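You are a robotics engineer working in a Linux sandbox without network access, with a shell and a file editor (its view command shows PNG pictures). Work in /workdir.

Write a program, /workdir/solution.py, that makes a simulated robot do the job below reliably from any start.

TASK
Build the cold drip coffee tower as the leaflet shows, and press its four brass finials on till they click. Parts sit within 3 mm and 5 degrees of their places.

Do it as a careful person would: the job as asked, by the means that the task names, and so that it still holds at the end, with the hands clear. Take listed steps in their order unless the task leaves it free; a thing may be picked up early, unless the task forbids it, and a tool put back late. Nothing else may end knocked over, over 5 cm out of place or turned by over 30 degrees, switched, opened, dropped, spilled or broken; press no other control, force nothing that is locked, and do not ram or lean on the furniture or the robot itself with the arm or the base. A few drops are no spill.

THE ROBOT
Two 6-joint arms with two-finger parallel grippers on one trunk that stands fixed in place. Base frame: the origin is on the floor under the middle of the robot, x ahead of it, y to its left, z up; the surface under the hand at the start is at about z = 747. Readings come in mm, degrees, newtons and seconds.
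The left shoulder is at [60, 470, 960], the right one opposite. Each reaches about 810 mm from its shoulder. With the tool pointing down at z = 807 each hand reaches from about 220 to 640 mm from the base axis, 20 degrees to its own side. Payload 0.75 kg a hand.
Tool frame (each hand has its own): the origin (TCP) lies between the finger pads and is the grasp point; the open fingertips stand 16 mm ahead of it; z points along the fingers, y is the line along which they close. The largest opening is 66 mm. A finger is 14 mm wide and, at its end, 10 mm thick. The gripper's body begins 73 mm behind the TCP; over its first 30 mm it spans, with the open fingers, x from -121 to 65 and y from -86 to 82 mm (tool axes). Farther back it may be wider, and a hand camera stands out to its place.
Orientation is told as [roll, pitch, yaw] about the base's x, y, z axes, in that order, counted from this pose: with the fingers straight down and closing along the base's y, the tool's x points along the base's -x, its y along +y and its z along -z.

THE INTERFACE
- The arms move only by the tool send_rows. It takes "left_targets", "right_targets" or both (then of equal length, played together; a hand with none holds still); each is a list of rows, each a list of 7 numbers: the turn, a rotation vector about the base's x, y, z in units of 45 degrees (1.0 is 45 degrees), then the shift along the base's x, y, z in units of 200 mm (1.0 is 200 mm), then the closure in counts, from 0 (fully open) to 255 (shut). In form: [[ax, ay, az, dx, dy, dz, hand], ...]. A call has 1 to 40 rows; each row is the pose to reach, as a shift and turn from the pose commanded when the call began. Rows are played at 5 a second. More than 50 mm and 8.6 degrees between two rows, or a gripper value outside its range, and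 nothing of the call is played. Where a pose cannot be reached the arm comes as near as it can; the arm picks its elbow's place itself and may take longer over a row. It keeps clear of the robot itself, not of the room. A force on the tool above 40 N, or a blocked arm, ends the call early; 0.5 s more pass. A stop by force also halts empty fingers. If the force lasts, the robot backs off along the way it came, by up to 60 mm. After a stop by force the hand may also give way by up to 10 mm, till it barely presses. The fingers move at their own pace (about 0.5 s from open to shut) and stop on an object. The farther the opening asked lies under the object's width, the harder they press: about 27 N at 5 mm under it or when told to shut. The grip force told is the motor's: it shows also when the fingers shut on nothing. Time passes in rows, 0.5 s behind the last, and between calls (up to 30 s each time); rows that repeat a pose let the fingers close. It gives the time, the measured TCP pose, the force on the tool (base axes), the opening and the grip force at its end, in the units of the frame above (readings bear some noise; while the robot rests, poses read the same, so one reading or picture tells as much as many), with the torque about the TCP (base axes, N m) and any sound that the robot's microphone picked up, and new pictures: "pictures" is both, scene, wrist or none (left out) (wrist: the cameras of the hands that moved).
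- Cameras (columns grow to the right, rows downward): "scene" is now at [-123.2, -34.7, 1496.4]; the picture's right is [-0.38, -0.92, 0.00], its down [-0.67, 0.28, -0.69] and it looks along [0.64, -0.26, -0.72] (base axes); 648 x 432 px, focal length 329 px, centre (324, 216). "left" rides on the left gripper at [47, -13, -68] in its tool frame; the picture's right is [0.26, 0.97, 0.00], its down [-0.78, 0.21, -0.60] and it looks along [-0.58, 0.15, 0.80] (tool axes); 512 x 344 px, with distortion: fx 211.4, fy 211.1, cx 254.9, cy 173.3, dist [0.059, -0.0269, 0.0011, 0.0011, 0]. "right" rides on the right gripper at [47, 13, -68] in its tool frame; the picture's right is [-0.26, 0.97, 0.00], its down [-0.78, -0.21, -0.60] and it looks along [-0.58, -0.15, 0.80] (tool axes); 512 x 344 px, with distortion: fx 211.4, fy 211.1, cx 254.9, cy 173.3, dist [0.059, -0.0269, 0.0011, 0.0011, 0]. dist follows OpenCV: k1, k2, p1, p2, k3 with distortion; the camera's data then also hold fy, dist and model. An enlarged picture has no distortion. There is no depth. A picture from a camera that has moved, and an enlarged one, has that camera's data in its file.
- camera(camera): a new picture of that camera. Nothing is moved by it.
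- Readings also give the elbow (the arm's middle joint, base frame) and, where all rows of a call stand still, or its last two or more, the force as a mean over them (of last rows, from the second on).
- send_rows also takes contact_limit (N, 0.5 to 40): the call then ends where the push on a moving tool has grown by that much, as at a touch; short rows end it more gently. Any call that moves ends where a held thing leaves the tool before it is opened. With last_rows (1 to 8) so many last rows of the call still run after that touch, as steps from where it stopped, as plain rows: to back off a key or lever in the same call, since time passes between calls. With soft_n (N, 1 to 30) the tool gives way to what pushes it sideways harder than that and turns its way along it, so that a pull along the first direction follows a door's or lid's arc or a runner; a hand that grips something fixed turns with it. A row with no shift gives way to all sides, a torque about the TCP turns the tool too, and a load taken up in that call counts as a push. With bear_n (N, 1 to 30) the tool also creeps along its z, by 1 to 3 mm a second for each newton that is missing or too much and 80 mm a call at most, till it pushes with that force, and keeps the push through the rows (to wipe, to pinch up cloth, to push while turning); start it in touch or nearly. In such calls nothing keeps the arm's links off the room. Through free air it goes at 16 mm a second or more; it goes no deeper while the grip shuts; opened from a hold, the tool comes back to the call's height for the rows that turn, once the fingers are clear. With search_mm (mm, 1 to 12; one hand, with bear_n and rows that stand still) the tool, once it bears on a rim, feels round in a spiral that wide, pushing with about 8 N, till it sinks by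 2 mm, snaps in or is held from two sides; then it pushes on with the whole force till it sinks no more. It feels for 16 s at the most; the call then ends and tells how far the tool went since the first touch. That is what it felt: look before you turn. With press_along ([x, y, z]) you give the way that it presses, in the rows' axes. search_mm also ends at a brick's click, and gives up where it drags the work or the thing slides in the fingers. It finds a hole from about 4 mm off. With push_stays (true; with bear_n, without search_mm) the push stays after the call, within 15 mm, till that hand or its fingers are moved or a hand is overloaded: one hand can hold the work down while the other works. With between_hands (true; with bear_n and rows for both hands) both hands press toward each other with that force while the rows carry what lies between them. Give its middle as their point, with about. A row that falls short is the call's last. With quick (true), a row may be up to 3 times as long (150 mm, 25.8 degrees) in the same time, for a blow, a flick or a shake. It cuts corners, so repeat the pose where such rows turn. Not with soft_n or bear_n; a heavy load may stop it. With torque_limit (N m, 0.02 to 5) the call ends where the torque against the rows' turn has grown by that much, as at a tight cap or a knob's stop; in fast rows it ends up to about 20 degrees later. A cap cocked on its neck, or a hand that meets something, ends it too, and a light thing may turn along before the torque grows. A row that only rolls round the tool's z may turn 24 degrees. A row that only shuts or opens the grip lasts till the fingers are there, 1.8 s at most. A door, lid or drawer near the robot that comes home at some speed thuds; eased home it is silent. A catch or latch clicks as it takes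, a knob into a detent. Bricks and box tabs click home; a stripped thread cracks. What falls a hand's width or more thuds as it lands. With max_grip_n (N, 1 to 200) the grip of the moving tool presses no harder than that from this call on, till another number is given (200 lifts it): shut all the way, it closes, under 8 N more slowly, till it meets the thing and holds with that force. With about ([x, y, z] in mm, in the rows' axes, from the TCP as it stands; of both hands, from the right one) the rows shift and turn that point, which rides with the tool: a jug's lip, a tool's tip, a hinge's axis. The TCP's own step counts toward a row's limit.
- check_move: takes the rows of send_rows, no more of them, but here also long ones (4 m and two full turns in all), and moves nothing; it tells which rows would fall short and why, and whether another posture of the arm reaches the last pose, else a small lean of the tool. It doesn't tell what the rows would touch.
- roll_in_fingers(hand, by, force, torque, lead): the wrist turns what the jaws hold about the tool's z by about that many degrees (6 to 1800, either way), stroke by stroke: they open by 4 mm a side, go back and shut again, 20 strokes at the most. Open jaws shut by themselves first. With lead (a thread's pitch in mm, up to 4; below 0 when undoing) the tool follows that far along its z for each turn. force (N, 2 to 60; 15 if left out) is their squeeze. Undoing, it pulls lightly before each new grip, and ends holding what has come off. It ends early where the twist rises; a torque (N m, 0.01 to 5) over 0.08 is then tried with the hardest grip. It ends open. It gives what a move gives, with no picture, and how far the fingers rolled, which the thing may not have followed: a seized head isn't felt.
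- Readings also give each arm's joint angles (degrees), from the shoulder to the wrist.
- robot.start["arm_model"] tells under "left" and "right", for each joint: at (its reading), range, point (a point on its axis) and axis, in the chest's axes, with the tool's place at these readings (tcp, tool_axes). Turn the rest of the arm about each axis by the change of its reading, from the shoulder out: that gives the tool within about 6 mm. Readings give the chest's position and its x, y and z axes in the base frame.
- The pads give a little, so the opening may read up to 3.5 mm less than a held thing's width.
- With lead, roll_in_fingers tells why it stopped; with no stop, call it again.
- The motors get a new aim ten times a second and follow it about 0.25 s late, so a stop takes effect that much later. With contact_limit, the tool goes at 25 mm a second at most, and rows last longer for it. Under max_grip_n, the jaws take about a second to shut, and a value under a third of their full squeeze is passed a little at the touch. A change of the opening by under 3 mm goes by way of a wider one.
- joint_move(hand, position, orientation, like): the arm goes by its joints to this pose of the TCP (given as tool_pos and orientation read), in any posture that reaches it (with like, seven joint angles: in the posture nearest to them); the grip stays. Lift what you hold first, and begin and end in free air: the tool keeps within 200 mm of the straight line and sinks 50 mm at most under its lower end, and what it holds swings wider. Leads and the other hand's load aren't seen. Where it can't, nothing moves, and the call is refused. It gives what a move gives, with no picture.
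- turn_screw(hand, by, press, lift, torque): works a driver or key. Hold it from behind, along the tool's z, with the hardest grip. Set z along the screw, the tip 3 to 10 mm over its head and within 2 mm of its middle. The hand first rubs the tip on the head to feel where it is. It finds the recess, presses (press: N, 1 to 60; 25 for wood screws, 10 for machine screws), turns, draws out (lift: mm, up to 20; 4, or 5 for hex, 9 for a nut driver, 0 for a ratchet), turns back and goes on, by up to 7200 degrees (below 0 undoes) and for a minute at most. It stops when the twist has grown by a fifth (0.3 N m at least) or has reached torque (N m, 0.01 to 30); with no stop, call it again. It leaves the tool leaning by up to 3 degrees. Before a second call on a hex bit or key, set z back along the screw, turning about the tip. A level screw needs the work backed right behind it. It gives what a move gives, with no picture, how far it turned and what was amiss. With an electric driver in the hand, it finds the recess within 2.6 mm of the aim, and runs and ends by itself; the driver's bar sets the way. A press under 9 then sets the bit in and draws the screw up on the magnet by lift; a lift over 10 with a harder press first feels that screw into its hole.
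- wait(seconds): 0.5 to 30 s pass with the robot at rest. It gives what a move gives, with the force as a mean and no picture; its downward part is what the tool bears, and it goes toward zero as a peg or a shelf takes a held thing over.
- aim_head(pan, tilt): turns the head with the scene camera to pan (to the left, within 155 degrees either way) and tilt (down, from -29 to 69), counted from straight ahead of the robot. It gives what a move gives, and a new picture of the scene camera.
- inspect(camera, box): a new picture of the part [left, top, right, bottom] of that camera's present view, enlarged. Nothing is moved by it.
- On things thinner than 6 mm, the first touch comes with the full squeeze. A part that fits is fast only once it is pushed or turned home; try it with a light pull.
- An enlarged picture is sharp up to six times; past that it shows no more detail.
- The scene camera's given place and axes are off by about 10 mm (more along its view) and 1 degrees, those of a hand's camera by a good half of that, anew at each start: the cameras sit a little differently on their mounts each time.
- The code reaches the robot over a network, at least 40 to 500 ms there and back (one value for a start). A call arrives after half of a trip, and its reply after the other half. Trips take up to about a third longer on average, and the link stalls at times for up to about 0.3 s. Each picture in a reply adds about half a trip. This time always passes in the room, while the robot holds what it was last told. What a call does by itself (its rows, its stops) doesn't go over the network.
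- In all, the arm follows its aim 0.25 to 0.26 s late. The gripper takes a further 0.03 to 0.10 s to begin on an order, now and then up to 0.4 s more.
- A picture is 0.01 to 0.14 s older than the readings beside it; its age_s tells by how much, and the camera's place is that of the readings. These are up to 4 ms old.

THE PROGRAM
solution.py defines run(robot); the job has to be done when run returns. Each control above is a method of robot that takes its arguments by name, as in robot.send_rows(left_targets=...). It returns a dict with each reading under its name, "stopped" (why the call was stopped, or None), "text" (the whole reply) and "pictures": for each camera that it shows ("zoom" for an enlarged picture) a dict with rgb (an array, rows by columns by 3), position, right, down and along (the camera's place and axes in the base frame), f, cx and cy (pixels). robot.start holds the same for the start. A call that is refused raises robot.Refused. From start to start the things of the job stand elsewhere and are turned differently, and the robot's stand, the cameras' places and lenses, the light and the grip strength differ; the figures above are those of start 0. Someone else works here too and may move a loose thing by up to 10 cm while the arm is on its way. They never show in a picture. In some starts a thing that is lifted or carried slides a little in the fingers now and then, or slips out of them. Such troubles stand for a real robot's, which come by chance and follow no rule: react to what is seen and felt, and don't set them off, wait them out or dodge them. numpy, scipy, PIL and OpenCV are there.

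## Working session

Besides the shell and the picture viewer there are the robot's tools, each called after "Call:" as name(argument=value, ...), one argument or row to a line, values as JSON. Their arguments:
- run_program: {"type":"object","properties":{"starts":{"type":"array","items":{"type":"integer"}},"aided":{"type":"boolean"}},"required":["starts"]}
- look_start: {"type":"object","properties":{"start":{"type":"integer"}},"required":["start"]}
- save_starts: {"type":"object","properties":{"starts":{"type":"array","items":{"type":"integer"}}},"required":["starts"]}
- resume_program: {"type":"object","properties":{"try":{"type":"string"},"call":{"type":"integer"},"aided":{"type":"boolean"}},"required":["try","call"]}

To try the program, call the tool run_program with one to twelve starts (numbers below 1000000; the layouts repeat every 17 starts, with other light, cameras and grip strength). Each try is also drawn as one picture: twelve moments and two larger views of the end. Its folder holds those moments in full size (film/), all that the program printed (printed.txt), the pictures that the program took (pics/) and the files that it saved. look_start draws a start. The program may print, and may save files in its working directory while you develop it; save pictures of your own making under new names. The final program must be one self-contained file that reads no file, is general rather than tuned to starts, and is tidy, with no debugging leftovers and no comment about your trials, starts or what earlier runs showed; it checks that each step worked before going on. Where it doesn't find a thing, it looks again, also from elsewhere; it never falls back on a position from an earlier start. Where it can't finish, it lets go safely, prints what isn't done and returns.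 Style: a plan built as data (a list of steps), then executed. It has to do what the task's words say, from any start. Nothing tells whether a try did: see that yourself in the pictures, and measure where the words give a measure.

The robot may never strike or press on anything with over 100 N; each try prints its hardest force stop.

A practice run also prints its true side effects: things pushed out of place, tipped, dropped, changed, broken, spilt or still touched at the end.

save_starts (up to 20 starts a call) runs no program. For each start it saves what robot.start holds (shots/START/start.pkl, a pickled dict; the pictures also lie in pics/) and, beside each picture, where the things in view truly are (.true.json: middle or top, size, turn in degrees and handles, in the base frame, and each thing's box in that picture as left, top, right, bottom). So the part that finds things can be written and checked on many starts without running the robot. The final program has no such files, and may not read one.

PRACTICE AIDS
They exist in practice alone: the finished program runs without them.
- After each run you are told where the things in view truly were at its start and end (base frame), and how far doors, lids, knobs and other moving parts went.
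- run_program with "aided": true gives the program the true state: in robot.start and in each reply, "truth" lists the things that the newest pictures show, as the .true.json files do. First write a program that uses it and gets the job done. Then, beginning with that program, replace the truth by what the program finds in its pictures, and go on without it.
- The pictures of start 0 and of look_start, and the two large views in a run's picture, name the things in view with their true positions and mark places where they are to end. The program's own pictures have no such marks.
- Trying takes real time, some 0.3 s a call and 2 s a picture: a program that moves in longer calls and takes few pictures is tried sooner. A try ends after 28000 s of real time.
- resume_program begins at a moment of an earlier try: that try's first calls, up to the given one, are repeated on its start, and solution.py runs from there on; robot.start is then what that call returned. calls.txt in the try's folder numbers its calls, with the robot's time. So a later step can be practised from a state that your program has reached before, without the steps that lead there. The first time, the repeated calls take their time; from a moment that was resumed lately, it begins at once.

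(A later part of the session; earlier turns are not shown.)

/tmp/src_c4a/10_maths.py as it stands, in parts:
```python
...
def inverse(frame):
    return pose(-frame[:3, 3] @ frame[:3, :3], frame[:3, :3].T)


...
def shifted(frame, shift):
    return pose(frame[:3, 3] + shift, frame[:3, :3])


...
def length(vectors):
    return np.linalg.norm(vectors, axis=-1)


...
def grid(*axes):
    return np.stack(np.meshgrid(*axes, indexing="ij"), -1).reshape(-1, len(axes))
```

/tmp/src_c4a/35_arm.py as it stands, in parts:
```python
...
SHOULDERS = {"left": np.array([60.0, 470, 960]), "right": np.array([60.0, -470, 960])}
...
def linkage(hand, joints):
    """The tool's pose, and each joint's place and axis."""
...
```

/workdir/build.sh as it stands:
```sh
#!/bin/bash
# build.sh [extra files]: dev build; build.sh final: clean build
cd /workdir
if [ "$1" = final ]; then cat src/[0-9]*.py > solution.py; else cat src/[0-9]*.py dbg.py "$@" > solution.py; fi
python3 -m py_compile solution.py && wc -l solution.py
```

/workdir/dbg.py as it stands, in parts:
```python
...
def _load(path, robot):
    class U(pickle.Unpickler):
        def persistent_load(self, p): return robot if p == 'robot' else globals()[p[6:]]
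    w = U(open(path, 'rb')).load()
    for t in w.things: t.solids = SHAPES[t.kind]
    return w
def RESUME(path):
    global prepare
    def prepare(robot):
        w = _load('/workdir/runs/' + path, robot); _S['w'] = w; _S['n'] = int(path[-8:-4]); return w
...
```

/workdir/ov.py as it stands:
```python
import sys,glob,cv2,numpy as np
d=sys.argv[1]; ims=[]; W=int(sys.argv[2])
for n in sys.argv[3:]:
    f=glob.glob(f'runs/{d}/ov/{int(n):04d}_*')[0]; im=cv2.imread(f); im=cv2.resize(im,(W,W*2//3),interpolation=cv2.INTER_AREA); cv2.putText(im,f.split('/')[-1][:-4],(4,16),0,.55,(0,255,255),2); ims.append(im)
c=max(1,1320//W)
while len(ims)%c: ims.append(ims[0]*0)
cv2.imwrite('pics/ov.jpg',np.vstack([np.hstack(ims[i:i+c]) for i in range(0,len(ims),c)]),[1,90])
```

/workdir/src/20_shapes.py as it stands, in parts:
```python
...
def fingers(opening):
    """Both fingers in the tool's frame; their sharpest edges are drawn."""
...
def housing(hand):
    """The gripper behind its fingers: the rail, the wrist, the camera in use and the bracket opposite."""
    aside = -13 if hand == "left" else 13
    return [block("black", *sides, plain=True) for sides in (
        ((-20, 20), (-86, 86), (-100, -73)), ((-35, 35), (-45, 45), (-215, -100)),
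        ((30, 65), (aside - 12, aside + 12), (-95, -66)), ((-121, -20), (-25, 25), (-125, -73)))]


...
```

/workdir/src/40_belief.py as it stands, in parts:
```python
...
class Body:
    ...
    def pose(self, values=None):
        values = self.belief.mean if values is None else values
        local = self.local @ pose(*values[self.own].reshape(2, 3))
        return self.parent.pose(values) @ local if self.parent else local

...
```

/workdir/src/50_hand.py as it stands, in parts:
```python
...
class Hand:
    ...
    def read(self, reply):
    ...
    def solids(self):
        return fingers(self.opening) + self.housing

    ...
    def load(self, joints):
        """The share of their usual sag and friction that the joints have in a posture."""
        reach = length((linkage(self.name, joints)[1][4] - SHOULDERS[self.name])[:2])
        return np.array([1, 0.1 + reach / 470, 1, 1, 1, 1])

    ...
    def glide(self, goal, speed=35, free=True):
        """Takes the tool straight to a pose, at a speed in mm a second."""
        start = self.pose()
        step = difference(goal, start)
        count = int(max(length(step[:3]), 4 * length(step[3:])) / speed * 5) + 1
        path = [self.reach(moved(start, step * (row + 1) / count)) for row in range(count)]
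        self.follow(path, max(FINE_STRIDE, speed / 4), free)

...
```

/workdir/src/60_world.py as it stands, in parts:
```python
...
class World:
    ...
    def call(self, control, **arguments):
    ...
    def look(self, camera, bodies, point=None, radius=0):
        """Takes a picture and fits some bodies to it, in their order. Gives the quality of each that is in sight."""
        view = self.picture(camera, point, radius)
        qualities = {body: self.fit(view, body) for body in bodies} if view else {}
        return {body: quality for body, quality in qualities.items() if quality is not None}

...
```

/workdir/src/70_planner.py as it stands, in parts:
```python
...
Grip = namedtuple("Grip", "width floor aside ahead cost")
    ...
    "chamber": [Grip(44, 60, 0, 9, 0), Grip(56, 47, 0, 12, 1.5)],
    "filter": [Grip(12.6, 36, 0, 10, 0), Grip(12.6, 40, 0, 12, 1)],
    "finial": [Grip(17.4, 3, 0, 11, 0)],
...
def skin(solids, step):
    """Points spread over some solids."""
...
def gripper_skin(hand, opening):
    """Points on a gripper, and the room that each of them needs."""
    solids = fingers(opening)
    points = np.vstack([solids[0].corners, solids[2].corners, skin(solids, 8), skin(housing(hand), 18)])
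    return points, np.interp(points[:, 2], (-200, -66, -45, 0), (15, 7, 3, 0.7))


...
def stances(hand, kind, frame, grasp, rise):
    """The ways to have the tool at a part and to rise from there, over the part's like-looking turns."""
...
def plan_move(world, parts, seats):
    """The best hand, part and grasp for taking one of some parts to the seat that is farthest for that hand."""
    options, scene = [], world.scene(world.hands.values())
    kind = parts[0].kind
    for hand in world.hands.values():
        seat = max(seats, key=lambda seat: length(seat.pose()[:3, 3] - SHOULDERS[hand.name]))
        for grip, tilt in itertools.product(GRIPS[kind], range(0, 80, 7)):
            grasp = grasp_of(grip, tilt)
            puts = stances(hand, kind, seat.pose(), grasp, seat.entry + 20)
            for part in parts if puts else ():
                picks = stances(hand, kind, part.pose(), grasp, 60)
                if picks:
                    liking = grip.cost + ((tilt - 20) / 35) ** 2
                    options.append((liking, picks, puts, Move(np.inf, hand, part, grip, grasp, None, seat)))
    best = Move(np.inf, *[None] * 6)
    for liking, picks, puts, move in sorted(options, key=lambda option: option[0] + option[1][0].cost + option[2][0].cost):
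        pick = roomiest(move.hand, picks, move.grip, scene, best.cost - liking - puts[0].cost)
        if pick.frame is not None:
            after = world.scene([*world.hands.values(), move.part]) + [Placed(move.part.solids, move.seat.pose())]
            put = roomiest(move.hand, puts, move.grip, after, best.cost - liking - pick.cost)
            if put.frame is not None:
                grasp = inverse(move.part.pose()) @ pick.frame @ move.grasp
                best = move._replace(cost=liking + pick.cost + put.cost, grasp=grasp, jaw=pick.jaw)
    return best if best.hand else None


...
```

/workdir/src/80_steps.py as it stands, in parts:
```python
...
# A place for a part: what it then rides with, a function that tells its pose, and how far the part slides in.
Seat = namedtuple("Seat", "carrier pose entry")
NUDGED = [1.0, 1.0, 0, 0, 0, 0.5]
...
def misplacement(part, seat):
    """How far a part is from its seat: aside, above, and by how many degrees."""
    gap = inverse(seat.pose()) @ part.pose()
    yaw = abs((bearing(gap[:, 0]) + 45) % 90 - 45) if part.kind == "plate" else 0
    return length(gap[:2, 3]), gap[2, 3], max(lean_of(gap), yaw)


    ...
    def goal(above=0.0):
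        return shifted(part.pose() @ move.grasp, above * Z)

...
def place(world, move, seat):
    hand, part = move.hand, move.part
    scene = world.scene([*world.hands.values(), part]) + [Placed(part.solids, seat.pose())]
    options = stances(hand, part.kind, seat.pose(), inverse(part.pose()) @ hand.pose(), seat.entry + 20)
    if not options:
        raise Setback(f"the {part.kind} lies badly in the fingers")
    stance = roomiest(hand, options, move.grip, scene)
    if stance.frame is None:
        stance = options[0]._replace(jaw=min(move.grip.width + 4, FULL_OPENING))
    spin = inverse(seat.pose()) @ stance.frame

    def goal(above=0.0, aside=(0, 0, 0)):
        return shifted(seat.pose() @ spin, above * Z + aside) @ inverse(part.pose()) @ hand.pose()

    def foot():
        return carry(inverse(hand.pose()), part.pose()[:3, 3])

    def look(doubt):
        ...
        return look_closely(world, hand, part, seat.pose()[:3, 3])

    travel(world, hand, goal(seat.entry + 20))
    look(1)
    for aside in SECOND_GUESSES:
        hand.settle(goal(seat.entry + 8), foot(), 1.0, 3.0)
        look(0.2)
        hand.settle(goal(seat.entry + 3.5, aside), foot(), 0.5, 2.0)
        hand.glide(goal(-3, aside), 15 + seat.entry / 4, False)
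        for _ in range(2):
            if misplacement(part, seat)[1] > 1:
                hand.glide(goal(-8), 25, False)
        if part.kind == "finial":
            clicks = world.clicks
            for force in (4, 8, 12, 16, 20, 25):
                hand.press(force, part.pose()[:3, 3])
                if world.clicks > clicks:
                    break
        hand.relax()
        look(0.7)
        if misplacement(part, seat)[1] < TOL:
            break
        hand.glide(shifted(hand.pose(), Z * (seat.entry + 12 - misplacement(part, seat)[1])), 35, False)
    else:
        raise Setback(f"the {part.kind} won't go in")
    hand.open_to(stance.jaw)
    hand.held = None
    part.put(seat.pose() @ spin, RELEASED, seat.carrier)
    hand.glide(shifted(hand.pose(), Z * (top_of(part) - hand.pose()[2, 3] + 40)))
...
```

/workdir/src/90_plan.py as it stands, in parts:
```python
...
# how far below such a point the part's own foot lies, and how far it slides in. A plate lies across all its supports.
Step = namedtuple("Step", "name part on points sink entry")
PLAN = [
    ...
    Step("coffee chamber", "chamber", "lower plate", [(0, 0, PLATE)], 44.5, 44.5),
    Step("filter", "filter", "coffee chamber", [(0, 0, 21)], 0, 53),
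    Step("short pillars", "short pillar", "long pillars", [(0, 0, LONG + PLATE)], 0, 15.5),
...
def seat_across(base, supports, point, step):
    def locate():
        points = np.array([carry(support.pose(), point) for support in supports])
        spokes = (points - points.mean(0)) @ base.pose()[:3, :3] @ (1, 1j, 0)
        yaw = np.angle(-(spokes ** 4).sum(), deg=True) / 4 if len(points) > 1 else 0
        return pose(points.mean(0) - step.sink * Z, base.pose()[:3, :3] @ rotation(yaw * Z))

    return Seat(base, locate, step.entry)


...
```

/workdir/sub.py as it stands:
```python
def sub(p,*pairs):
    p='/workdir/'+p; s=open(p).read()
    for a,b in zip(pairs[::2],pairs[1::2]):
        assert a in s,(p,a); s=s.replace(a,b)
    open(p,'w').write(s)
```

```bash
cd /workdir; sed -n '/>> bring/,$p' runs/018_start17/log.txt | cut -c1-200 | head -32; echo; sed -n '/>> pick filter/,/>> find/p' runs/018_start26/log.txt | cut -c1-200
```

```text
>> bring carafe (cpu 45)
>> pick carafe right tilt 7 h 20 jaw 66.0 cost 3.7 at [ 297.8 -555.9  747. ] (cpu 46)
#38 t92 send r x3 p[ 208.1 -321.6  951.3] F[0.3 7.5 0.1] g66.2 0.1  
#39 t96 send r x20 p[ 300.6 -556.1  856.7] F[-6.6  3.1  2.5] g66.2 0.0  
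  [40] right f211: caraf 0.58/3.4/0.1 lid 0.68/0.4/0.0 needl 0.72/0.2/0.6
#41 t100 send r x9 p[ 302.  -554.6  832.3] F[ 0.4 -1.7  5.7] g66.2 0.1  
  [42] right f211: caraf 0.66/0.5/0.0
#43 t103 send r x10 p[ 301.4 -553.7  787.7] F[ 2.2 -0.6  6.2] g66.2 0.2  
  [44] right f211: caraf 0.66/0.4/0.1
#45 t105 send r x4 p[ 301.4 -554.5  784.2] F[ 2.6 -2.1  5.7] g66.2 0.1  
#46 t106 send r x4 p[ 301.8 -554.9  784.2] F[ 1.6 -2.1  0.4] g66.2 0.0  
#47 t109 send r x6 p[ 301.6 -554.2  784.2] F[-1.5  1.1 -0.5] g57.1 32.7  
#48 t112 send r x13 p[ 301.  -554.5  842.4] F[ 0.5 -0.6 -9.2] g57.1 32.5  
  [49] right f211: caraf 0.62/1.2/0.3
>> place carafe seat [ 416.5 -110.4  767.2] (cpu 47)
#50 t116 send r x28 p[ 366.2 -508.4  937.8] F[10.2 -2.3  0.7] g0.0 25.1 stopped in row 8 (right hand): the held thing left the tool; the commanded pose is now the measured one ['heard: thud', 'stopped
!! Setback in place the right arm was stopped: stopped in row 8 (right hand): the held thing left the tool; the commanded pose is now the measured one
!! Setback in bring the right arm was stopped: stopped in row 8 (right hand): the held thing left the tool; the commanded pose is now the measured one
Traceback (most recent call last):
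  File "solution.py", line 1620, in run
    try: _run(robot)
         ~~~~^^^^^^^
  File "solution.py", line 1510, in run
    build(world)
    ~~~~~^^^^^^^
  File "solution.py", line 1488, in build
    bring(world, step)
    ~~~~~^^^^^^^^^^^^^
  File "solution.py", line 1581, in g
    try: return f(*a, **k)
                ~^^^^^^^^^
  File "solution.py", line 1478, in bring

>> pick filter right tilt 21 h 40 jaw 28.6 cost 6.4 at [ 349.6 -176.7  747.4] (cpu 97)
#295 t536 send r x3 p[437.5  26.6 957.5] F[ 4.8  6.9 -2.3] g29.2 0.1  
#296 t540 send r x16 p[ 349.6 -176.   841. ] F[ 2.  -0.1  4.4] g29.2 0.0  
  [297] right f211: stand 0.67/0.5/0.2 filte 0.74/0.5/0.1 short 0.62/1.4/0.3
#298 t543 send r x9 p[ 347.7 -176.3  816. ] F[0.3 1.4 4.9] g29.2 0.1  
#299 t544 send r x4 p[ 347.3 -176.9  814.5] F[-2.2 -2.1  3.9] g29.2 0.0  
#300 t546 send r x4 p[ 348.1 -176.6  814.5] F[-0.8 -0.5  4.1] g29.2 0.0  
  [301] right f211: filte 0.71/0.5/0.1
#302 t548 send r x4 p[ 348.4 -178.4  809. ] F[-1.7 -3.5  3.7] g29.2 0.0  
  [303] right f211: filte 0.71/0.4/0.0
#304 t550 send r x4 p[ 349.2 -176.9  805.7] F[ 0.2 -0.1  4.6] g29.2 0.0  
#305 t552 send r x4 p[ 348.1 -177.4  805. ] F[-2.2 -2.8  0.8] g29.2 0.0  
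#306 t553 send r x4 p[ 348.2 -176.5  805.2] F[ 0.4 -1.2  0.3] g29.2 0.1  
#307 t556 send r x8 p[ 348.7 -175.3  806.2] F[-0.6 -1.3 -0.6] g10.8 23.4  
#308 t560 send r x13 p[ 348.5 -174.3  865.6] F[ 0.5  0.  -6.8] g10.8 23.9  
  [309] right f211: filte 0.74/1.7/0.8
>> place filter seat [438.6  25.2 860. ] (cpu 98)
#310 t565 send r x19 p[438.6  25.3 989.3] F[-11.6 -16.9  -5.2] g10.8 24.0  
  [311] left f627: base 0.71/0.0/0.0 plate 0.56/0.1/0.0 caraf 0.73/0.1/0.0 chamb 0.68/0.2/0.1 long 0.71/0.0/0.0 long 0.70/0.0/0.0 long 0.67/0.0/0.0 filte 0.73/0.6/0.4
  [312] scene f1591: base 0.66/0.0/0.0 plate 0.59/0.1/0.0 caraf 0.86/0.0/0.0 chamb 0.85/0.1/0.0 long 0.50/0.0/0.0 long 0.67/0.0/0.0 long 0.50/0.0/0.0 long 0.56/0.0/0.0 filte 0.86/0.2/0.2
  [313] right f211: plate 0.62/0.8/0.1 chamb 0.77/0.4/0.0 long 0.64/0.2/0.0 filte 0.66/0.1/0.0
  == held filter q0.86 part-seat [-0.9 -0.2 71.7] lean 0.3 corr [-0.3  1.4  1.1 -0.2 -0.6  0. ]
#314 t570 send r x8 p[437.8  25.5 975.5] F[13.9 18.2  3.6] g10.8 24.2  
#315 t572 send r x4 p[438.3  25.9 974.7] F[ 7.2 10.1  1. ] g10.8 23.5  
#316 t573 send r x4 p[439.1  25.7 982.4] F[-4.6 -6.  -5.6] g10.8 24.0  
#317 t575 send r x4 p[439.4  25.1 980.2] F[ 8.8 12.3  4.6] g10.8 24.1  
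  [318] left f655: base 0.65/0.0/0.0 plate 0.55/0.1/0.0 caraf 0.73/0.1/0.0 chamb 0.70/0.1/0.0 long 0.68/0.0/0.0 long 0.71/0.0/0.0 long 0.74/0.0/0.0 filte 0.76/0.1/0.2
  [319] scene f1677: base 0.62/0.0/0.0 plate 0.60/0.0/0.0 caraf 0.82/0.0/0.0 chamb 0.85/0.1/0.0 long 0.55/0.0/0.0 long 0.65/0.0/0.0 long 0.52/0.0/0.0 long 0.64/0.0/0.0 filte 0.86/0.4/0.1
  [320] right f211: plate 0.62/0.5/0.1 chamb 0.90/0.0/0.0 long 0.62/0.1/0.0 filte 0.60/0.1/0.0
  == held filter q0.86 part-seat [ 0.3 -0.3 62.6] lean 0.3 corr [-0.2  1.4  0.9 -0.2 -0.6  0. ]
#321 t579 send r x5 p[438.5  24.9 975.3] F[13.3 17.2  3.8] g10.8 23.3  
#322 t581 send r x5 p[439.3  25.6 972.9] F[6.7 8.  1.4] g10.8 24.0  
#323 t582 send r x4 p[439.3  25.6 973.1] F[-2.2 -2.2 -2.9] g10.8 23.7  
#324 t584 send r x4 p[439.2  25.2 972.9] F[ 9.1 12.1  3. ] g10.8 23.8  
#325 t588 send r x18 p[440.5  26.7 920. ] F[ 3.   4.  11.6] g10.9 23.9  
#326 t590 send r x6 p[440.9  28.1 920. ] F[-3.2 -4.1 12.3] g11.0 24.3  
#327 t592 send r x6 p[440.6  27.9 919.9] F[-0.4 -1.6 12.5] g11.0 24.6  
#328 t594 send r x7 p[440.5  28.1 920.1] F[5.9 8.4 3.7] g11.0 24.1  
  [329] left f874: base 0.73/0.1/0.0 plate 0.23/0.0/0.0 caraf 0.66/0.0/0.0 chamb 0.14/0.0/0.0 long 0.12/0.0/0.0 long 0.04/0.0/0.0 long 0.22/0.0/0.0
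  [330] scene f1724: base 0.65/0.0/0.0 plate 0.03/0.0/0.0 caraf 0.83/0.0/0.0 chamb 0.14/0.0/0.0 long 0.26/0.0/0.0 long 0.31/0.0/0.0
  [331] right f211: plate 0.28/0.0/0.0 chamb 0.06/0.0/0.0 long 0.13/0.0/0.0 long 0.35/1.1/0.1
  == held filter q-1.00 part-seat [1.  3.8 2.2] lean 1.3 corr [-0.2  1.4  0.8 -0.3 -0.6  0. ]
#332 t598 send r x3 p[439.6  27.8 919.8] F[-1.4 -1.2 -1.2] g12.8 0.1  
#333 t601 send r x9 p[440.   28.  944.8] F[ 0.2  0.4 -5.8] g12.8 0.1  
  [334] left f1006: plate 0.39/0.1/0.0 caraf 0.51/0.0/0.0 chamb 0.02/0.0/0.0 long 0.62/0.1/0.0 long 0.53/0.0/0.0 long 0.66/0.1/0.0
  [335] scene f1724: base 0.63/0.0/0.0 plate 0.59/0.0/0.0 caraf 0.83/0.0/0.0 chamb 0.06/0.0/0.0 long 0.56/0.0/0.0 long 0.46/0.0/0.0
  [336] right f211: plate 0.62/1.8/0.1 chamb 0.02/0.0/0.0 long 0.54/0.2/0.0 long 0.44/0.1/0.0
  == FREE filter q-1.00 part-seat [ 0.  0. -0.] lean 0.2 corr [0. 0. 0. 0. 0. 0.]
>> bring short pillars (cpu 103)
>> pick short pillar right tilt 35 h 36 jaw 33 cost 2.7 at [ 597.  -293.6  756.5] (cpu 106)
#337 t612 send r x3 p[440.5  28.4 950.8] F[ 7.6 10.  -1.9] g18.5 0.0  
#338 t618 send r x23 p[ 606.1 -292.1  908.8] F[ 2.8  2.1 17. ] g18.5 0.1  
!! Setback in pick the short pillar is not where it was
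!! Setback in bring the short pillar is not where it was
>> bring short pillars (cpu 106)
>> find_again short pillar (cpu 106)
```

View /workdir/runs/018_start17/film.png

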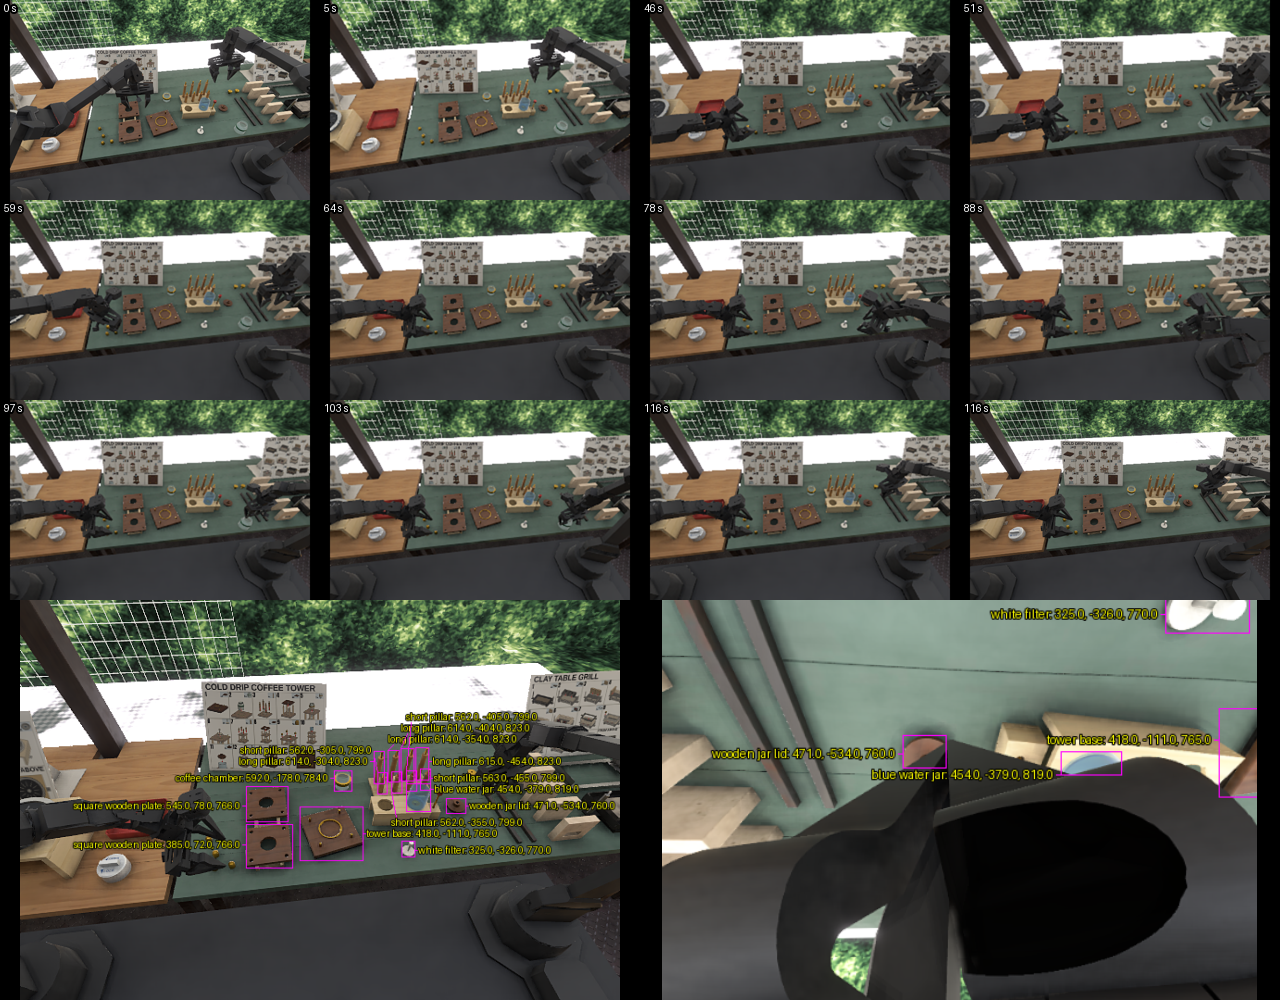

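```bash
cd /workdir; cp runs/018_start17/ov/0049_right.jpg /tmp/a.jpg; python3 ov.py 018_start26 440 309 318 320 329 330 331; python3 - <<'E'
import cv2,numpy as np
a=cv2.imread('/workdir/pics/ov.jpg'); b=[cv2.resize(cv2.imread(f'/workdir/runs/018_start17/ov/{n}_right.jpg'),(660,443)) for n in ('0044','0049')]
cv2.imwrite('/workdir/pics/ov.jpg',np.vstack([a,np.hstack(b)]))
E
cat > /tmp/x.py <<'E'
def _run(robot):
    w=_load('/workdir/runs/018_start17/state_0050.pkl',robot); _S['w']=w
    m=pickle.load(open('/workdir/runs/018_start17/moves.pkl','rb'))
    h=w.hands['right']; w.call('wait',seconds=.5); prev=m[-1]
    h.command=linkage('right',prev['cs'][-1])[0]; h.closure=255
    for i in range(3):
        h.glide(shifted(h.pose(),(0,0,35)),100); w.look('right',[h.held]); print(h.opening)
    for s in (1,-1,1,-1):
        h.glide(shifted(h.pose(),(s*60,s*60,0)),150); w.look('right',[h.held]); print(h.opening)
E
./build.sh /tmp/x.py
```

```text
1632 solution.py
```

View /workdir/pics/ov.jpg

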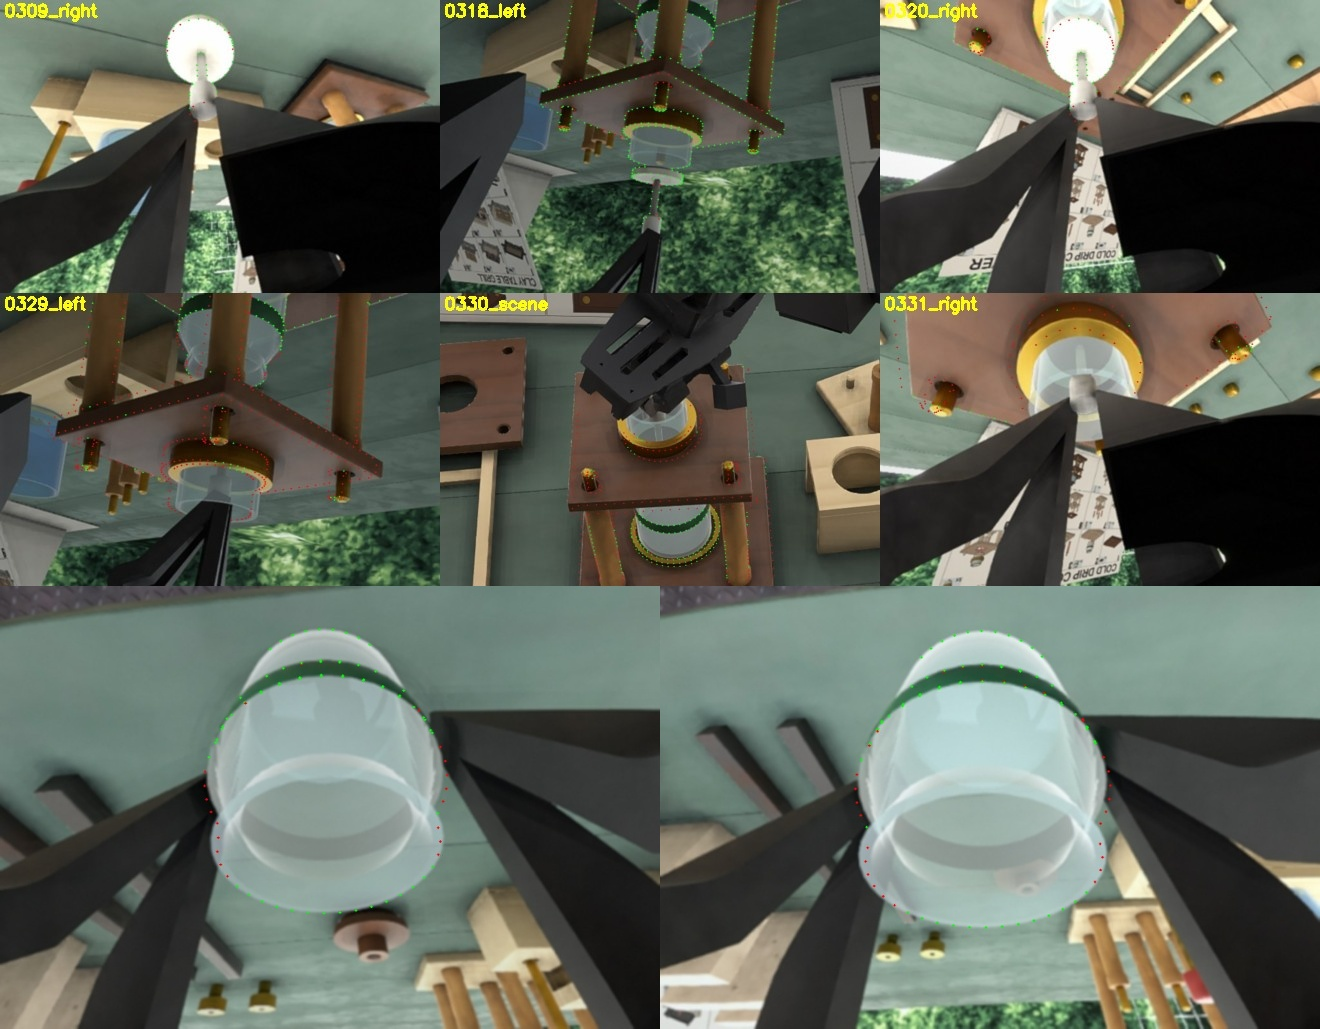

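Call:
resume_program(
  try="018_start17",
  call=49,
)

```text
start 17: the program ran to its end; ended at 116 s after 2 calls; force stops 0; side effects: none; picture: runs/019_start17/film.png
truly, at the start (base frame, mm): tower base middle [418.0, -111.0, 765.0], turned 102.0 degrees; long pillar middle [614.0, -304.0, 823.0], turned -90.0 degrees; short pillar middle [562.0, -305.0, 799.0], turned -90.0 degrees; long pillar middle [614.0, -354.0, 823.0], turned -90.0 degrees; short pillar middle [562.0, -355.0, 799.0], turned -90.0 degrees; long pillar middle [614.0, -404.0, 823.0], turned -90.0 degrees; short pillar middle [562.0, -405.0, 799.0], turned -90.0 degrees; long pillar middle [615.0, -454.0, 823.0], turned -90.0 degrees; short pillar middle [563.0, -455.0, 799.0], turned -90.0 degrees; square wooden plate middle [385.0, 72.0, 766.0], turned -88.0 degrees; square wooden plate middle [545.0, 78.0, 766.0], turned -88.0 degrees; small glass carafe middle [298.0, -554.0, 779.0], turned 147.0 degrees; coffee chamber middle [592.0, -178.0, 784.0], turned -43.0 degrees; white filter middle [325.0, -326.0, 770.0], turned 116.0 degrees; blue water jar middle [454.0, -379.0, 819.0], turned -95.0 degrees; wooden jar lid middle [471.0, -534.0, 760.0], turned 165.0 degrees
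truly, at the end (base frame, mm): tower base middle [418.0, -111.0, 765.0], turned 102.0 degrees; long pillar middle [614.0, -304.0, 823.0], turned -90.0 degrees; short pillar middle [562.0, -305.0, 799.0], turned -90.0 degrees; long pillar middle [614.0, -354.0, 823.0], turned -90.0 degrees; short pillar middle [562.0, -355.0, 799.0], turned -90.0 degrees; long pillar middle [614.0, -404.0, 823.0], turned -90.0 degrees; short pillar middle [562.0, -405.0, 799.0], turned -90.0 degrees; long pillar middle [615.0, -454.0, 823.0], turned -90.0 degrees; short pillar middle [563.0, -455.0, 799.0], turned -90.0 degrees; square wooden plate middle [385.0, 72.0, 766.0], turned -88.0 degrees; square wooden plate middle [545.0, 78.0, 766.0], turned -88.0 degrees; small glass carafe middle [303.0, -612.0, 776.0], turned -177.0 degrees; coffee chamber middle [592.0, -178.0, 784.0], turned -43.0 degrees; white filter middle [325.0, -326.0, 770.0], turned 116.0 degrees; blue water jar middle [454.0, -379.0, 819.0], turned -95.0 degrees; wooden jar lid middle [471.0, -534.0, 760.0], turned 165.0 degrees
END the right arm was stopped: stopped in row 5 (right hand): the held thing left the tool; the commanded pose is now the measured one
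calls 2 t 116.1 cpu 2 MB 85
```

```bash
cd /workdir; cat runs/019_start17/log.txt | cut -c1-330 | head -5; cat > /tmp/x.py <<'E'
def _run(robot):
    w=_load('/workdir/runs/018_start17/state_0050.pkl',robot); _S['w']=w
    m=pickle.load(open('/workdir/runs/018_start17/moves.pkl','rb'))
    h=w.hands['right']; w.call('wait',seconds=3); prev=m[-1]
    h.command=linkage('right',prev['cs'][-1])[0]; h.closure=255
    for i in range(8):
        w.look('right',[h.held])
        h.glide(shifted(h.pose(),(0,0,8)),20)
E
./build.sh /tmp/x.py
```

```text
#1 t114 wait  
#2 t116 send r x5 p[ 300.8 -554.4  877.1] F[-0.4  1.8 -0.7] g0.2 25.0 stopped in row 5 (right hand): the held thing left the tool; the commanded pose is now the measured one ['stopped in row 5 (right hand): the held thing left the tool; the commanded pose is now the measured one']
Traceback (most recent call last):
  File "solution.py", line 1620, in run
    try: _run(robot)
1631 solution.py
```

Call:
resume_program(
  try="018_start17",
  call=49,
)

```text
start 17: the program ran to its end; ended at 128 s after 9 calls; force stops 0; side effects: none; picture: runs/020_start17/film.png
truly, at the start (base frame, mm): tower base middle [418.0, -111.0, 765.0], turned 102.0 degrees; long pillar middle [614.0, -304.0, 823.0], turned -90.0 degrees; short pillar middle [562.0, -305.0, 799.0], turned -90.0 degrees; long pillar middle [614.0, -354.0, 823.0], turned -90.0 degrees; short pillar middle [562.0, -355.0, 799.0], turned -90.0 degrees; long pillar middle [614.0, -404.0, 823.0], turned -90.0 degrees; short pillar middle [562.0, -405.0, 799.0], turned -90.0 degrees; long pillar middle [615.0, -454.0, 823.0], turned -90.0 degrees; short pillar middle [563.0, -455.0, 799.0], turned -90.0 degrees; square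 wooden plate middle [385.0, 72.0, 766.0], turned -88.0 degrees; square wooden plate middle [545.0, 78.0, 766.0], turned -88.0 degrees; small glass carafe middle [298.0, -554.0, 779.0], turned 147.0 degrees; coffee chamber middle [592.0, -178.0, 784.0], turned -43.0 degrees; white filter middle [325.0, -326.0, 770.0], turned 116.0 degrees; blue water jar middle [454.0, -379.0, 819.0], turned -95.0 degrees; wooden jar lid middle [471.0, -534.0, 760.0], turned 165.0 degrees
truly, at the end (base frame, mm): tower base middle [418.0, -111.0, 765.0], turned 102.0 degrees; long pillar middle [614.0, -304.0, 823.0], turned -90.0 degrees; short pillar middle [562.0, -305.0, 799.0], turned -90.0 degrees; long pillar middle [614.0, -354.0, 823.0], turned -90.0 degrees; short pillar middle [562.0, -355.0, 799.0], turned -90.0 degrees; long pillar middle [614.0, -404.0, 823.0], turned -90.0 degrees; short pillar middle [562.0, -405.0, 799.0], turned -90.0 degrees; long pillar middle [615.0, -454.0, 823.0], turned -90.0 degrees; short pillar middle [563.0, -455.0, 799.0], turned -90.0 degrees; square wooden plate middle [385.0, 72.0, 766.0], turned -88.0 degrees; square wooden plate middle [545.0, 78.0, 766.0], turned -88.0 degrees; small glass carafe middle [312.0, -611.0, 776.0], turned -166.0 degrees; coffee chamber middle [592.0, -178.0, 784.0], turned -43.0 degrees; white filter middle [325.0, -326.0, 770.0], turned 116.0 degrees; blue water jar middle [454.0, -379.0, 819.0], turned -95.0 degrees; wooden jar lid middle [471.0, -534.0, 760.0], turned 165.0 degrees
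END the right arm was stopped: stopped in row 6 (right hand): the held thing left the tool; the commanded pose is now the measured one
calls 9 t 127.8 cpu 3 MB 100
```

```bash
cd /workdir; cat runs/020_start17/log.txt | cut -c1-200 | head -20
```

```text
#1 t116 wait  
  [2] right f211: caraf 0.63/0.3/0.1
#3 t120 send r x6 p[ 301.3 -554.7  849.6] F[ 0.2 -0.6 -9.1] g57.2 33.0  
  [4] right f211: caraf 0.64/0.1/0.0
#5 t122 send r x6 p[ 300.8 -554.2  856.8] F[ 0.  -1.2 -8.6] g57.2 32.5  
  [6] right f211: caraf 0.64/0.1/0.0
#7 t125 send r x6 p[ 300.6 -554.   864.4] F[ 0.7 -0.4 -9. ] g57.2 32.6  
  [8] right f211: caraf 0.63/0.0/0.0
#9 t128 send r x6 p[ 301.  -553.3  872.8] F[-2.9  2.2 -0.7] g0.1 25.1 stopped in row 6 (right hand): the held thing left the tool; the commanded pose is now the measured one ['stopped in row 6 (right 
Traceback (most recent call last):
  File "solution.py", line 1620, in run
    try: _run(robot)
         ~~~~^^^^^^^
  File "solution.py", line 1631, in _run
    h.glide(shifted(h.pose(),(0,0,8)),20)
    ~~~~~~~^^^^^^^^^^^^^^^^^^^^^^^^^^^^^^
  File "solution.py", line 793, in glide
    self.follow(path, max(FINE_STRIDE, speed / 4), free)
    ~~~~~~~~~~~^^^^^^^^^^^^^^^^^^^^^^^^^^^^^^^^^^^^^^^^^
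  File "solution.py", line 1544, in follow
```

```bash
cd /workdir
cat > /tmp/ed.py <<'E'
exec(open('/workdir/sub.py').read())
sub('src/70_planner.py','''    solids = fingers(opening)
    points = np.vstack([solids[0].corners, solids[2].corners, skin(solids, 8), skin(housing(hand), 18)])
''','''    pads = grid((-7, 2, 10), (0, 10), (0, 8, 16)) + Y * opening / 2
    points = np.vstack([pads, pads * (1, -1, 1), skin(fingers(opening), 8), skin(housing(hand), 18)])
''','[Grip(12.6, 36, 0, 10, 0), Grip(12.6, 40, 0, 12, 1)]','[Grip(12.6, 39.5, 0, 12, 0)]',
'''        seat = max(seats, key=lambda seat: length(seat.pose()[:3, 3] - SHOULDERS[hand.name]))
''','''        seat = max(seats, key=lambda seat: length(seat.pose()[:3, 3] - SHOULDERS[hand.name]))
        release = shifted(seat.pose(), seat.fall * Z)
''','puts = stances(hand, kind, seat.pose(), grasp, seat.entry + 20)','puts = stances(hand, kind, release, grasp, seat.entry - seat.fall + 20)')
sub('src/80_steps.py','"carrier pose entry"','"carrier pose entry fall"',
'''    options = stances(hand, part.kind, seat.pose(), inverse(part.pose()) @ hand.pose(), seat.entry + 20)
''','''    release = shifted(seat.pose(), seat.fall * Z)
    options = stances(hand, part.kind, release, inverse(part.pose()) @ hand.pose(), seat.entry - seat.fall + 20)
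''','spin = inverse(seat.pose()) @ stance.frame','spin = inverse(release) @ stance.frame',
'''        hand.glide(goal(-3, aside), 15 + seat.entry / 4, False)
        for _ in range(2):
            if misplacement(part, seat)[1] > 1:
                hand.glide(goal(-8), 25, False)
''','''        hand.glide(goal(seat.fall or -3, aside), 15 + seat.entry / 4, False)
        for _ in range(2):
            if misplacement(part, seat)[1] > seat.fall + 1:
                hand.glide(goal(seat.fall or -8), 25, False)
''','if misplacement(part, seat)[1] < TOL:','if misplacement(part, seat)[1] < seat.fall + TOL:')
sub('src/90_plan.py','"name part on points sink entry")','"name part on points sink entry fall", defaults=[0])','[(0, 0, 21)], 0, 53)','[(0, 0, 22.3)], 0, 51.7, 15)','Seat(base, locate, step.entry)','Seat(base, locate, step.entry, step.fall)')
E
python3 /tmp/ed.py; ls runs/018_start26/*.pkl runs/018_start22/*.pkl; grep "^>> bring" -A1 runs/018_start26/log.txt | grep -B1 filter
cat > /tmp/x.py <<'E'
TOL = 9
RESUME('018_start26/state_0294.pkl')
E
./build.sh /tmp/x.py
```

```text
runs/018_start22/moves.pkl
runs/018_start22/state_0037.pkl
runs/018_start22/state_0040.pkl
runs/018_start22/state_0085.pkl
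runs/018_start22/state_0124.pkl
runs/018_start22/state_0162.pkl
runs/018_start22/state_0203.pkl
runs/018_start22/state_0236.pkl
runs/018_start22/state_0271.pkl
runs/018_start22/state_0313.pkl
runs/018_start22/state_0354.pkl
runs/018_start22/state_0357.pkl
runs/018_start22/state_0364.pkl
runs/018_start22/state_0371.pkl
runs/018_start22/state_0378.pkl
runs/018_start22/state_0385.pkl
runs/018_start26/moves.pkl
runs/018_start26/state_0037.pkl
runs/018_start26/state_0070.pkl
runs/018_start26/state_0106.pkl
runs/018_start26/state_0138.pkl
runs/018_start26/state_0174.pkl
runs/018_start26/state_0216.pkl
runs/018_start26/state_0252.pkl
runs/018_start26/state_0294.pkl
runs/018_start26/state_0336.pkl
runs/018_start26/state_0339.pkl
runs/018_start26/state_0346.pkl
runs/018_start26/state_0353.pkl
runs/018_start26/state_0360.pkl
runs/018_start26/state_0367.pkl
--
>> bring filter (cpu 93)
>> pick filter right tilt 21 h 40 jaw 28.6 cost 6.4 at [ 349.6 -176.7  747.4] (cpu 97)
1627 solution.py
```

Call:
resume_program(
  try="018_start26",
  call=294,
)

```text
start 26: the program ran to its end; ended at 1051 s after 290 calls; force stops 1, the hardest at 50 N; side effects: tower finial2 is still touched; picture: runs/021_start26/film.png
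truly, at the start (base frame, mm): tower base middle [432.0, 20.0, 765.0], turned -92.0 degrees; long pillar middle [588.0, -140.0, 823.0], turned -69.0 degrees; short pillar middle [539.0, -158.0, 799.0], turned -69.0 degrees; long pillar middle [606.0, -186.0, 823.0], turned -69.0 degrees; short pillar middle [557.0, -205.0, 799.0], turned -69.0 degrees; long pillar middle [623.0, -233.0, 823.0], turned -69.0 degrees; short pillar middle [575.0, -252.0, 799.0], turned -69.0 degrees; long pillar middle [641.0, -280.0, 823.0], turned -69.0 degrees; short pillar middle [592.0, -298.0, 799.0], turned -69.0 degrees; square wooden plate middle [438.0, 208.0, 766.0], turned -89.0 degrees; square wooden plate middle [598.0, 210.0, 766.0], turned -89.0 degrees; small glass carafe middle [392.0, -364.0, 779.0], turned 25.0 degrees; coffee chamber middle [559.0, -20.0, 784.0], turned -15.0 degrees; white filter middle [343.0, -180.0, 770.0], turned -147.0 degrees; blue water jar middle [451.0, -221.0, 819.0], turned -88.0 degrees; wooden jar lid middle [297.0, 157.0, 760.0], turned 43.0 degrees
truly, at the end (base frame, mm): tower base middle [432.0, 20.0, 765.0], turned -92.0 degrees; long pillar middle [383.0, -26.0, 833.0], turned -53.0 degrees; short pillar middle [479.0, -28.0, 926.0], turned -34.0 degrees; long pillar middle [479.0, -29.0, 833.0], turned -70.0 degrees; short pillar middle [383.0, -26.0, 925.0], turned -2.0 degrees; long pillar middle [386.0, 70.0, 833.0], turned -52.0 degrees; short pillar middle [386.0, 70.0, 926.0], turned -101.0 degrees; short pillar middle [481.0, 68.0, 926.0], turned -52.0 degrees; square wooden plate middle [432.0, 21.0, 878.0], turned -92.0 degrees; square wooden plate middle [432.0, 21.0, 954.0], turned -91.0 degrees; small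 glass carafe middle [433.0, 21.0, 799.0], turned 74.0 degrees; coffee chamber middle [433.0, 22.0, 876.0], turned -46.0 degrees; blue water jar middle [451.0, -221.0, 819.0], turned -88.0 degrees; wooden jar lid middle [297.0, 157.0, 760.0], turned 43.0 degrees; drip needle middle [454.0, -283.0, 805.0], turned -88.0 degrees; brass finial middle [425.0, 311.0, 757.0], turned -40.0 degrees
the right arm can't reach that far
the left arm was stopped: stopped in row 4 (left hand): the force on the tool passed its limit at 50 N (the readings are from after the stop); the commanded pose is now the measured one
END the left arm was stopped: stopped in row 4 (left hand): the force on the tool passed its limit at 50 N (the readings are from after the stop); the commanded pose is now the measured one
calls 584 t 1050.7 cpu 74 MB 121
```

```bash
cd /workdir; grep -E "^>> p|==|!!|heard|search" runs/021_start26/log.txt | cut -c1-150
```

```text
>> pick filter right tilt 21 h 39.5 jaw 28.6 cost 1.7 at [ 349.6 -176.7  747.4] (cpu 2)
>> place filter seat [438.5  25.3 861.4] (cpu 3)
  == held filter q0.80 part-seat [-1.1 -0.5 69.1] lean 1.0 corr [-0.1  0.5  1.1 -0.5 -0.5 -0. ]
  == held filter q0.77 part-seat [-0.3 -0.  57.3] lean 0.1 corr [-0.2  0.7  0.5 -0.5 -0.4 -0. ]
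  == held filter q-1.00 part-seat [ 1.4  0.3 15.3] lean 0.2 corr [-0.2  0.7  0.5 -0.5 -0.4 -0. ]
  == FREE filter q-1.00 part-seat [-0. -0. -0.] lean 0.2 corr [0. 0. 0. 0. 0. 0.]
>> pick short pillar right tilt 35 h 36 jaw 33 cost 2.8 at [ 597.4 -293.   756.6] (cpu 14)
>> place short pillar seat [486.5  71.5 882.5] (cpu 15)
  == held short pillar q0.53 part-seat [ 0.6  0.4 41.5] lean 2.0 corr [1.1 1.5 0.1 1.1 0.  0. ]
  == held short pillar q0.53 part-seat [-1.4 -0.6 21. ] lean 0.8 corr [ 1.1  0.8 -0.1  0.5  0.   0. ]
  == held short pillar q0.63 part-seat [0.3 0.9 3. ] lean 0.3 corr [ 0.9  0.8 -0.1  0.2  0.2  0. ]
!! Setback in place the right arm can't reach that far
!! Setback in bring the right arm can't reach that far
>> pick short pillar left tilt 28 h 36 jaw 33 cost 1.2 at [485.8  76.3 882.5] (cpu 21)
>> place short pillar seat [485.8  76.2 882.5] (cpu 22)
  == held short pillar q0.56 part-seat [ 1.  -2.1 37. ] lean 2.0 corr [-0.2 -0.   0.4  0.4 -1.4  0.1]
  == held short pillar q0.61 part-seat [ 0.2  0.1 24.9] lean 1.1 corr [-0.9 -0.1  0.3  0.2 -0.5  0.1]
  == held short pillar q0.73 part-seat [-0.1 -0.6  1.1] lean 0.4 corr [-0.8 -0.3  0.4  0.1 -0.6  0.1]
  == FREE short pillar q0.70 part-seat [-0.4 -0.6  0.6] lean 0.9 corr [ 0.2 -0.7  0.6 -0.8 -0.2 -0.6]
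>> pick short pillar right tilt 28 h 36 jaw 33 cost 2.0 at [ 585.5 -237.6  756.6] (cpu 31)
>> place short pillar seat [391.1  80.2 882.7] (cpu 32)
  == held short pillar q0.74 part-seat [ 1.   1.4 33.7] lean 0.3 corr [-0.2  1.1 -0.6 -0.4  0.5  0. ]
  == held short pillar q0.64 part-seat [-0.5  0.2 24.4] lean 0.3 corr [-0.2  1.2 -0.6 -0.3  0.5  0. ]
  == held short pillar q0.51 part-seat [1.7 2.1 0.3] lean 0.7 corr [ 0.6  0.6 -0.4 -1.4 -1.1 -0.1]
  == FREE short pillar q0.60 part-seat [ 0.4 -0.2  0. ] lean 0.3 corr [ 0.1  0.4  0.  -0.   0.1  0.3]
>> pick short pillar right tilt 21 h 36 jaw 33 cost 2.1 at [ 548.7 -140.7  756.6] (cpu 41)
>> place short pillar seat [487.8 -12.  882.7] (cpu 42)
  == held short pillar q0.70 part-seat [ 1.9  1.2 49.7] lean 1.5 corr [-0.6  0.5  1.7  0.7  0.4 -0. ]
  == held short pillar q0.73 part-seat [ 0.4  0.  25. ] lean 0.4 corr [-0.5  0.9  1.6  1.   0.6 -0. ]
  == held short pillar q0.73 part-seat [1.7 0.6 1.3] lean 0.7 corr [-0.3 -0.2  2.  -0.4  0.3  0. ]
  == FREE short pillar q0.74 part-seat [-0.2 -0.1  0.2] lean 0.9 corr [-0.1 -0.2  0.2 -0.2  0.7  0. ]
>> pick short pillar right tilt 14 h 36 jaw 33 cost 1.5 at [ 568.4 -187.8  756.9] (cpu 50)
>> place short pillar seat [391.5 -13.5 882.8] (cpu 51)
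  == held short pillar q0.62 part-seat [ 0.5  1.5 32.2] lean 0.5 corr [ 0.8  0.1 -0.5 -0.3 -0.  -0. ]
  == held short pillar q0.69 part-seat [-0.4  0.5 23.9] lean 0.3 corr [ 0.4 -0.2 -0.1 -0.3  0.1 -0. ]
  == held short pillar q0.63 part-seat [-0.4  0.   0.1] lean 0.9 corr [-1.  -0.9 -0.2 -0.9  1.3 -0. ]
  == FREE short pillar q0.62 part-seat [ 0.   0.1 -0.3] lean 0.6 corr [ 0.   0.1 -0.3  0.3  0.3  0.4]
>> pick plate left tilt 14 h -3 jaw 58 cost 1.2 at [596.8 231.3 761. ] (cpu 59)
>> place plate seat [439.5  35.8 948.8] (cpu 60)
  == held plate q0.51 part-seat [ 3.1  0.6 37.8] lean 1.1 corr [ 2.6  4.3  1.6  0.7 -0.3  2.1]
  == held plate q0.52 part-seat [ 1.1  0.2 26.4] lean 0.4 corr [ 2.7  4.4  1.8  0.7 -0.2  2.1]
  == held plate q0.59 part-seat [ 1.6 -1.5  1.9] lean 0.7 corr [2.6 4.3 2.4 0.3 0.7 1.1]
  == FREE plate q0.52 part-seat [ 0.9 -0.3  0.7] lean 0.7 corr [ 0.3  0.9  0.7  0.8  0.1 -0.5]
>> pick finial left tilt 42 h 3 jaw 33.4 cost 3.7 at [321.9 414.  747. ] (cpu 70)
>> place finial seat [488.3 -10.5 958.9] (cpu 71)
  == held finial q0.65 part-seat [-4.6 -2.8 20.7] lean 1.8 corr [ 1.5 -0.8 -0.7 -0.3  1.2  0. ]
  == held finial q0.64 part-seat [ 0.9  0.6 21. ] lean 0.2 corr [ 1.7 -0.8 -0.7 -0.3  1.   0. ]
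#578 t1040 send l x11 p[484.6  -6.7 981. ] F[ 4.6 -4.1  8.5] g16.6 23.2  ['heard: snap']
#584 t1051 send l x6 p[483.2  -4.3 978.5] F[ 3.  -2.8  2.9] g16.4 21.2 stopped in row 4 (left hand): the force on the tool passed its limit at 50 N (t
!! Setback in place the left arm was stopped: stopped in row 4 (left hand): the force on the tool passed its limit at 50 N (the readings are from afte
!! Setback in bring the left arm was stopped: stopped in row 4 (left hand): the force on the tool passed its limit at 50 N (the readings are from afte
```

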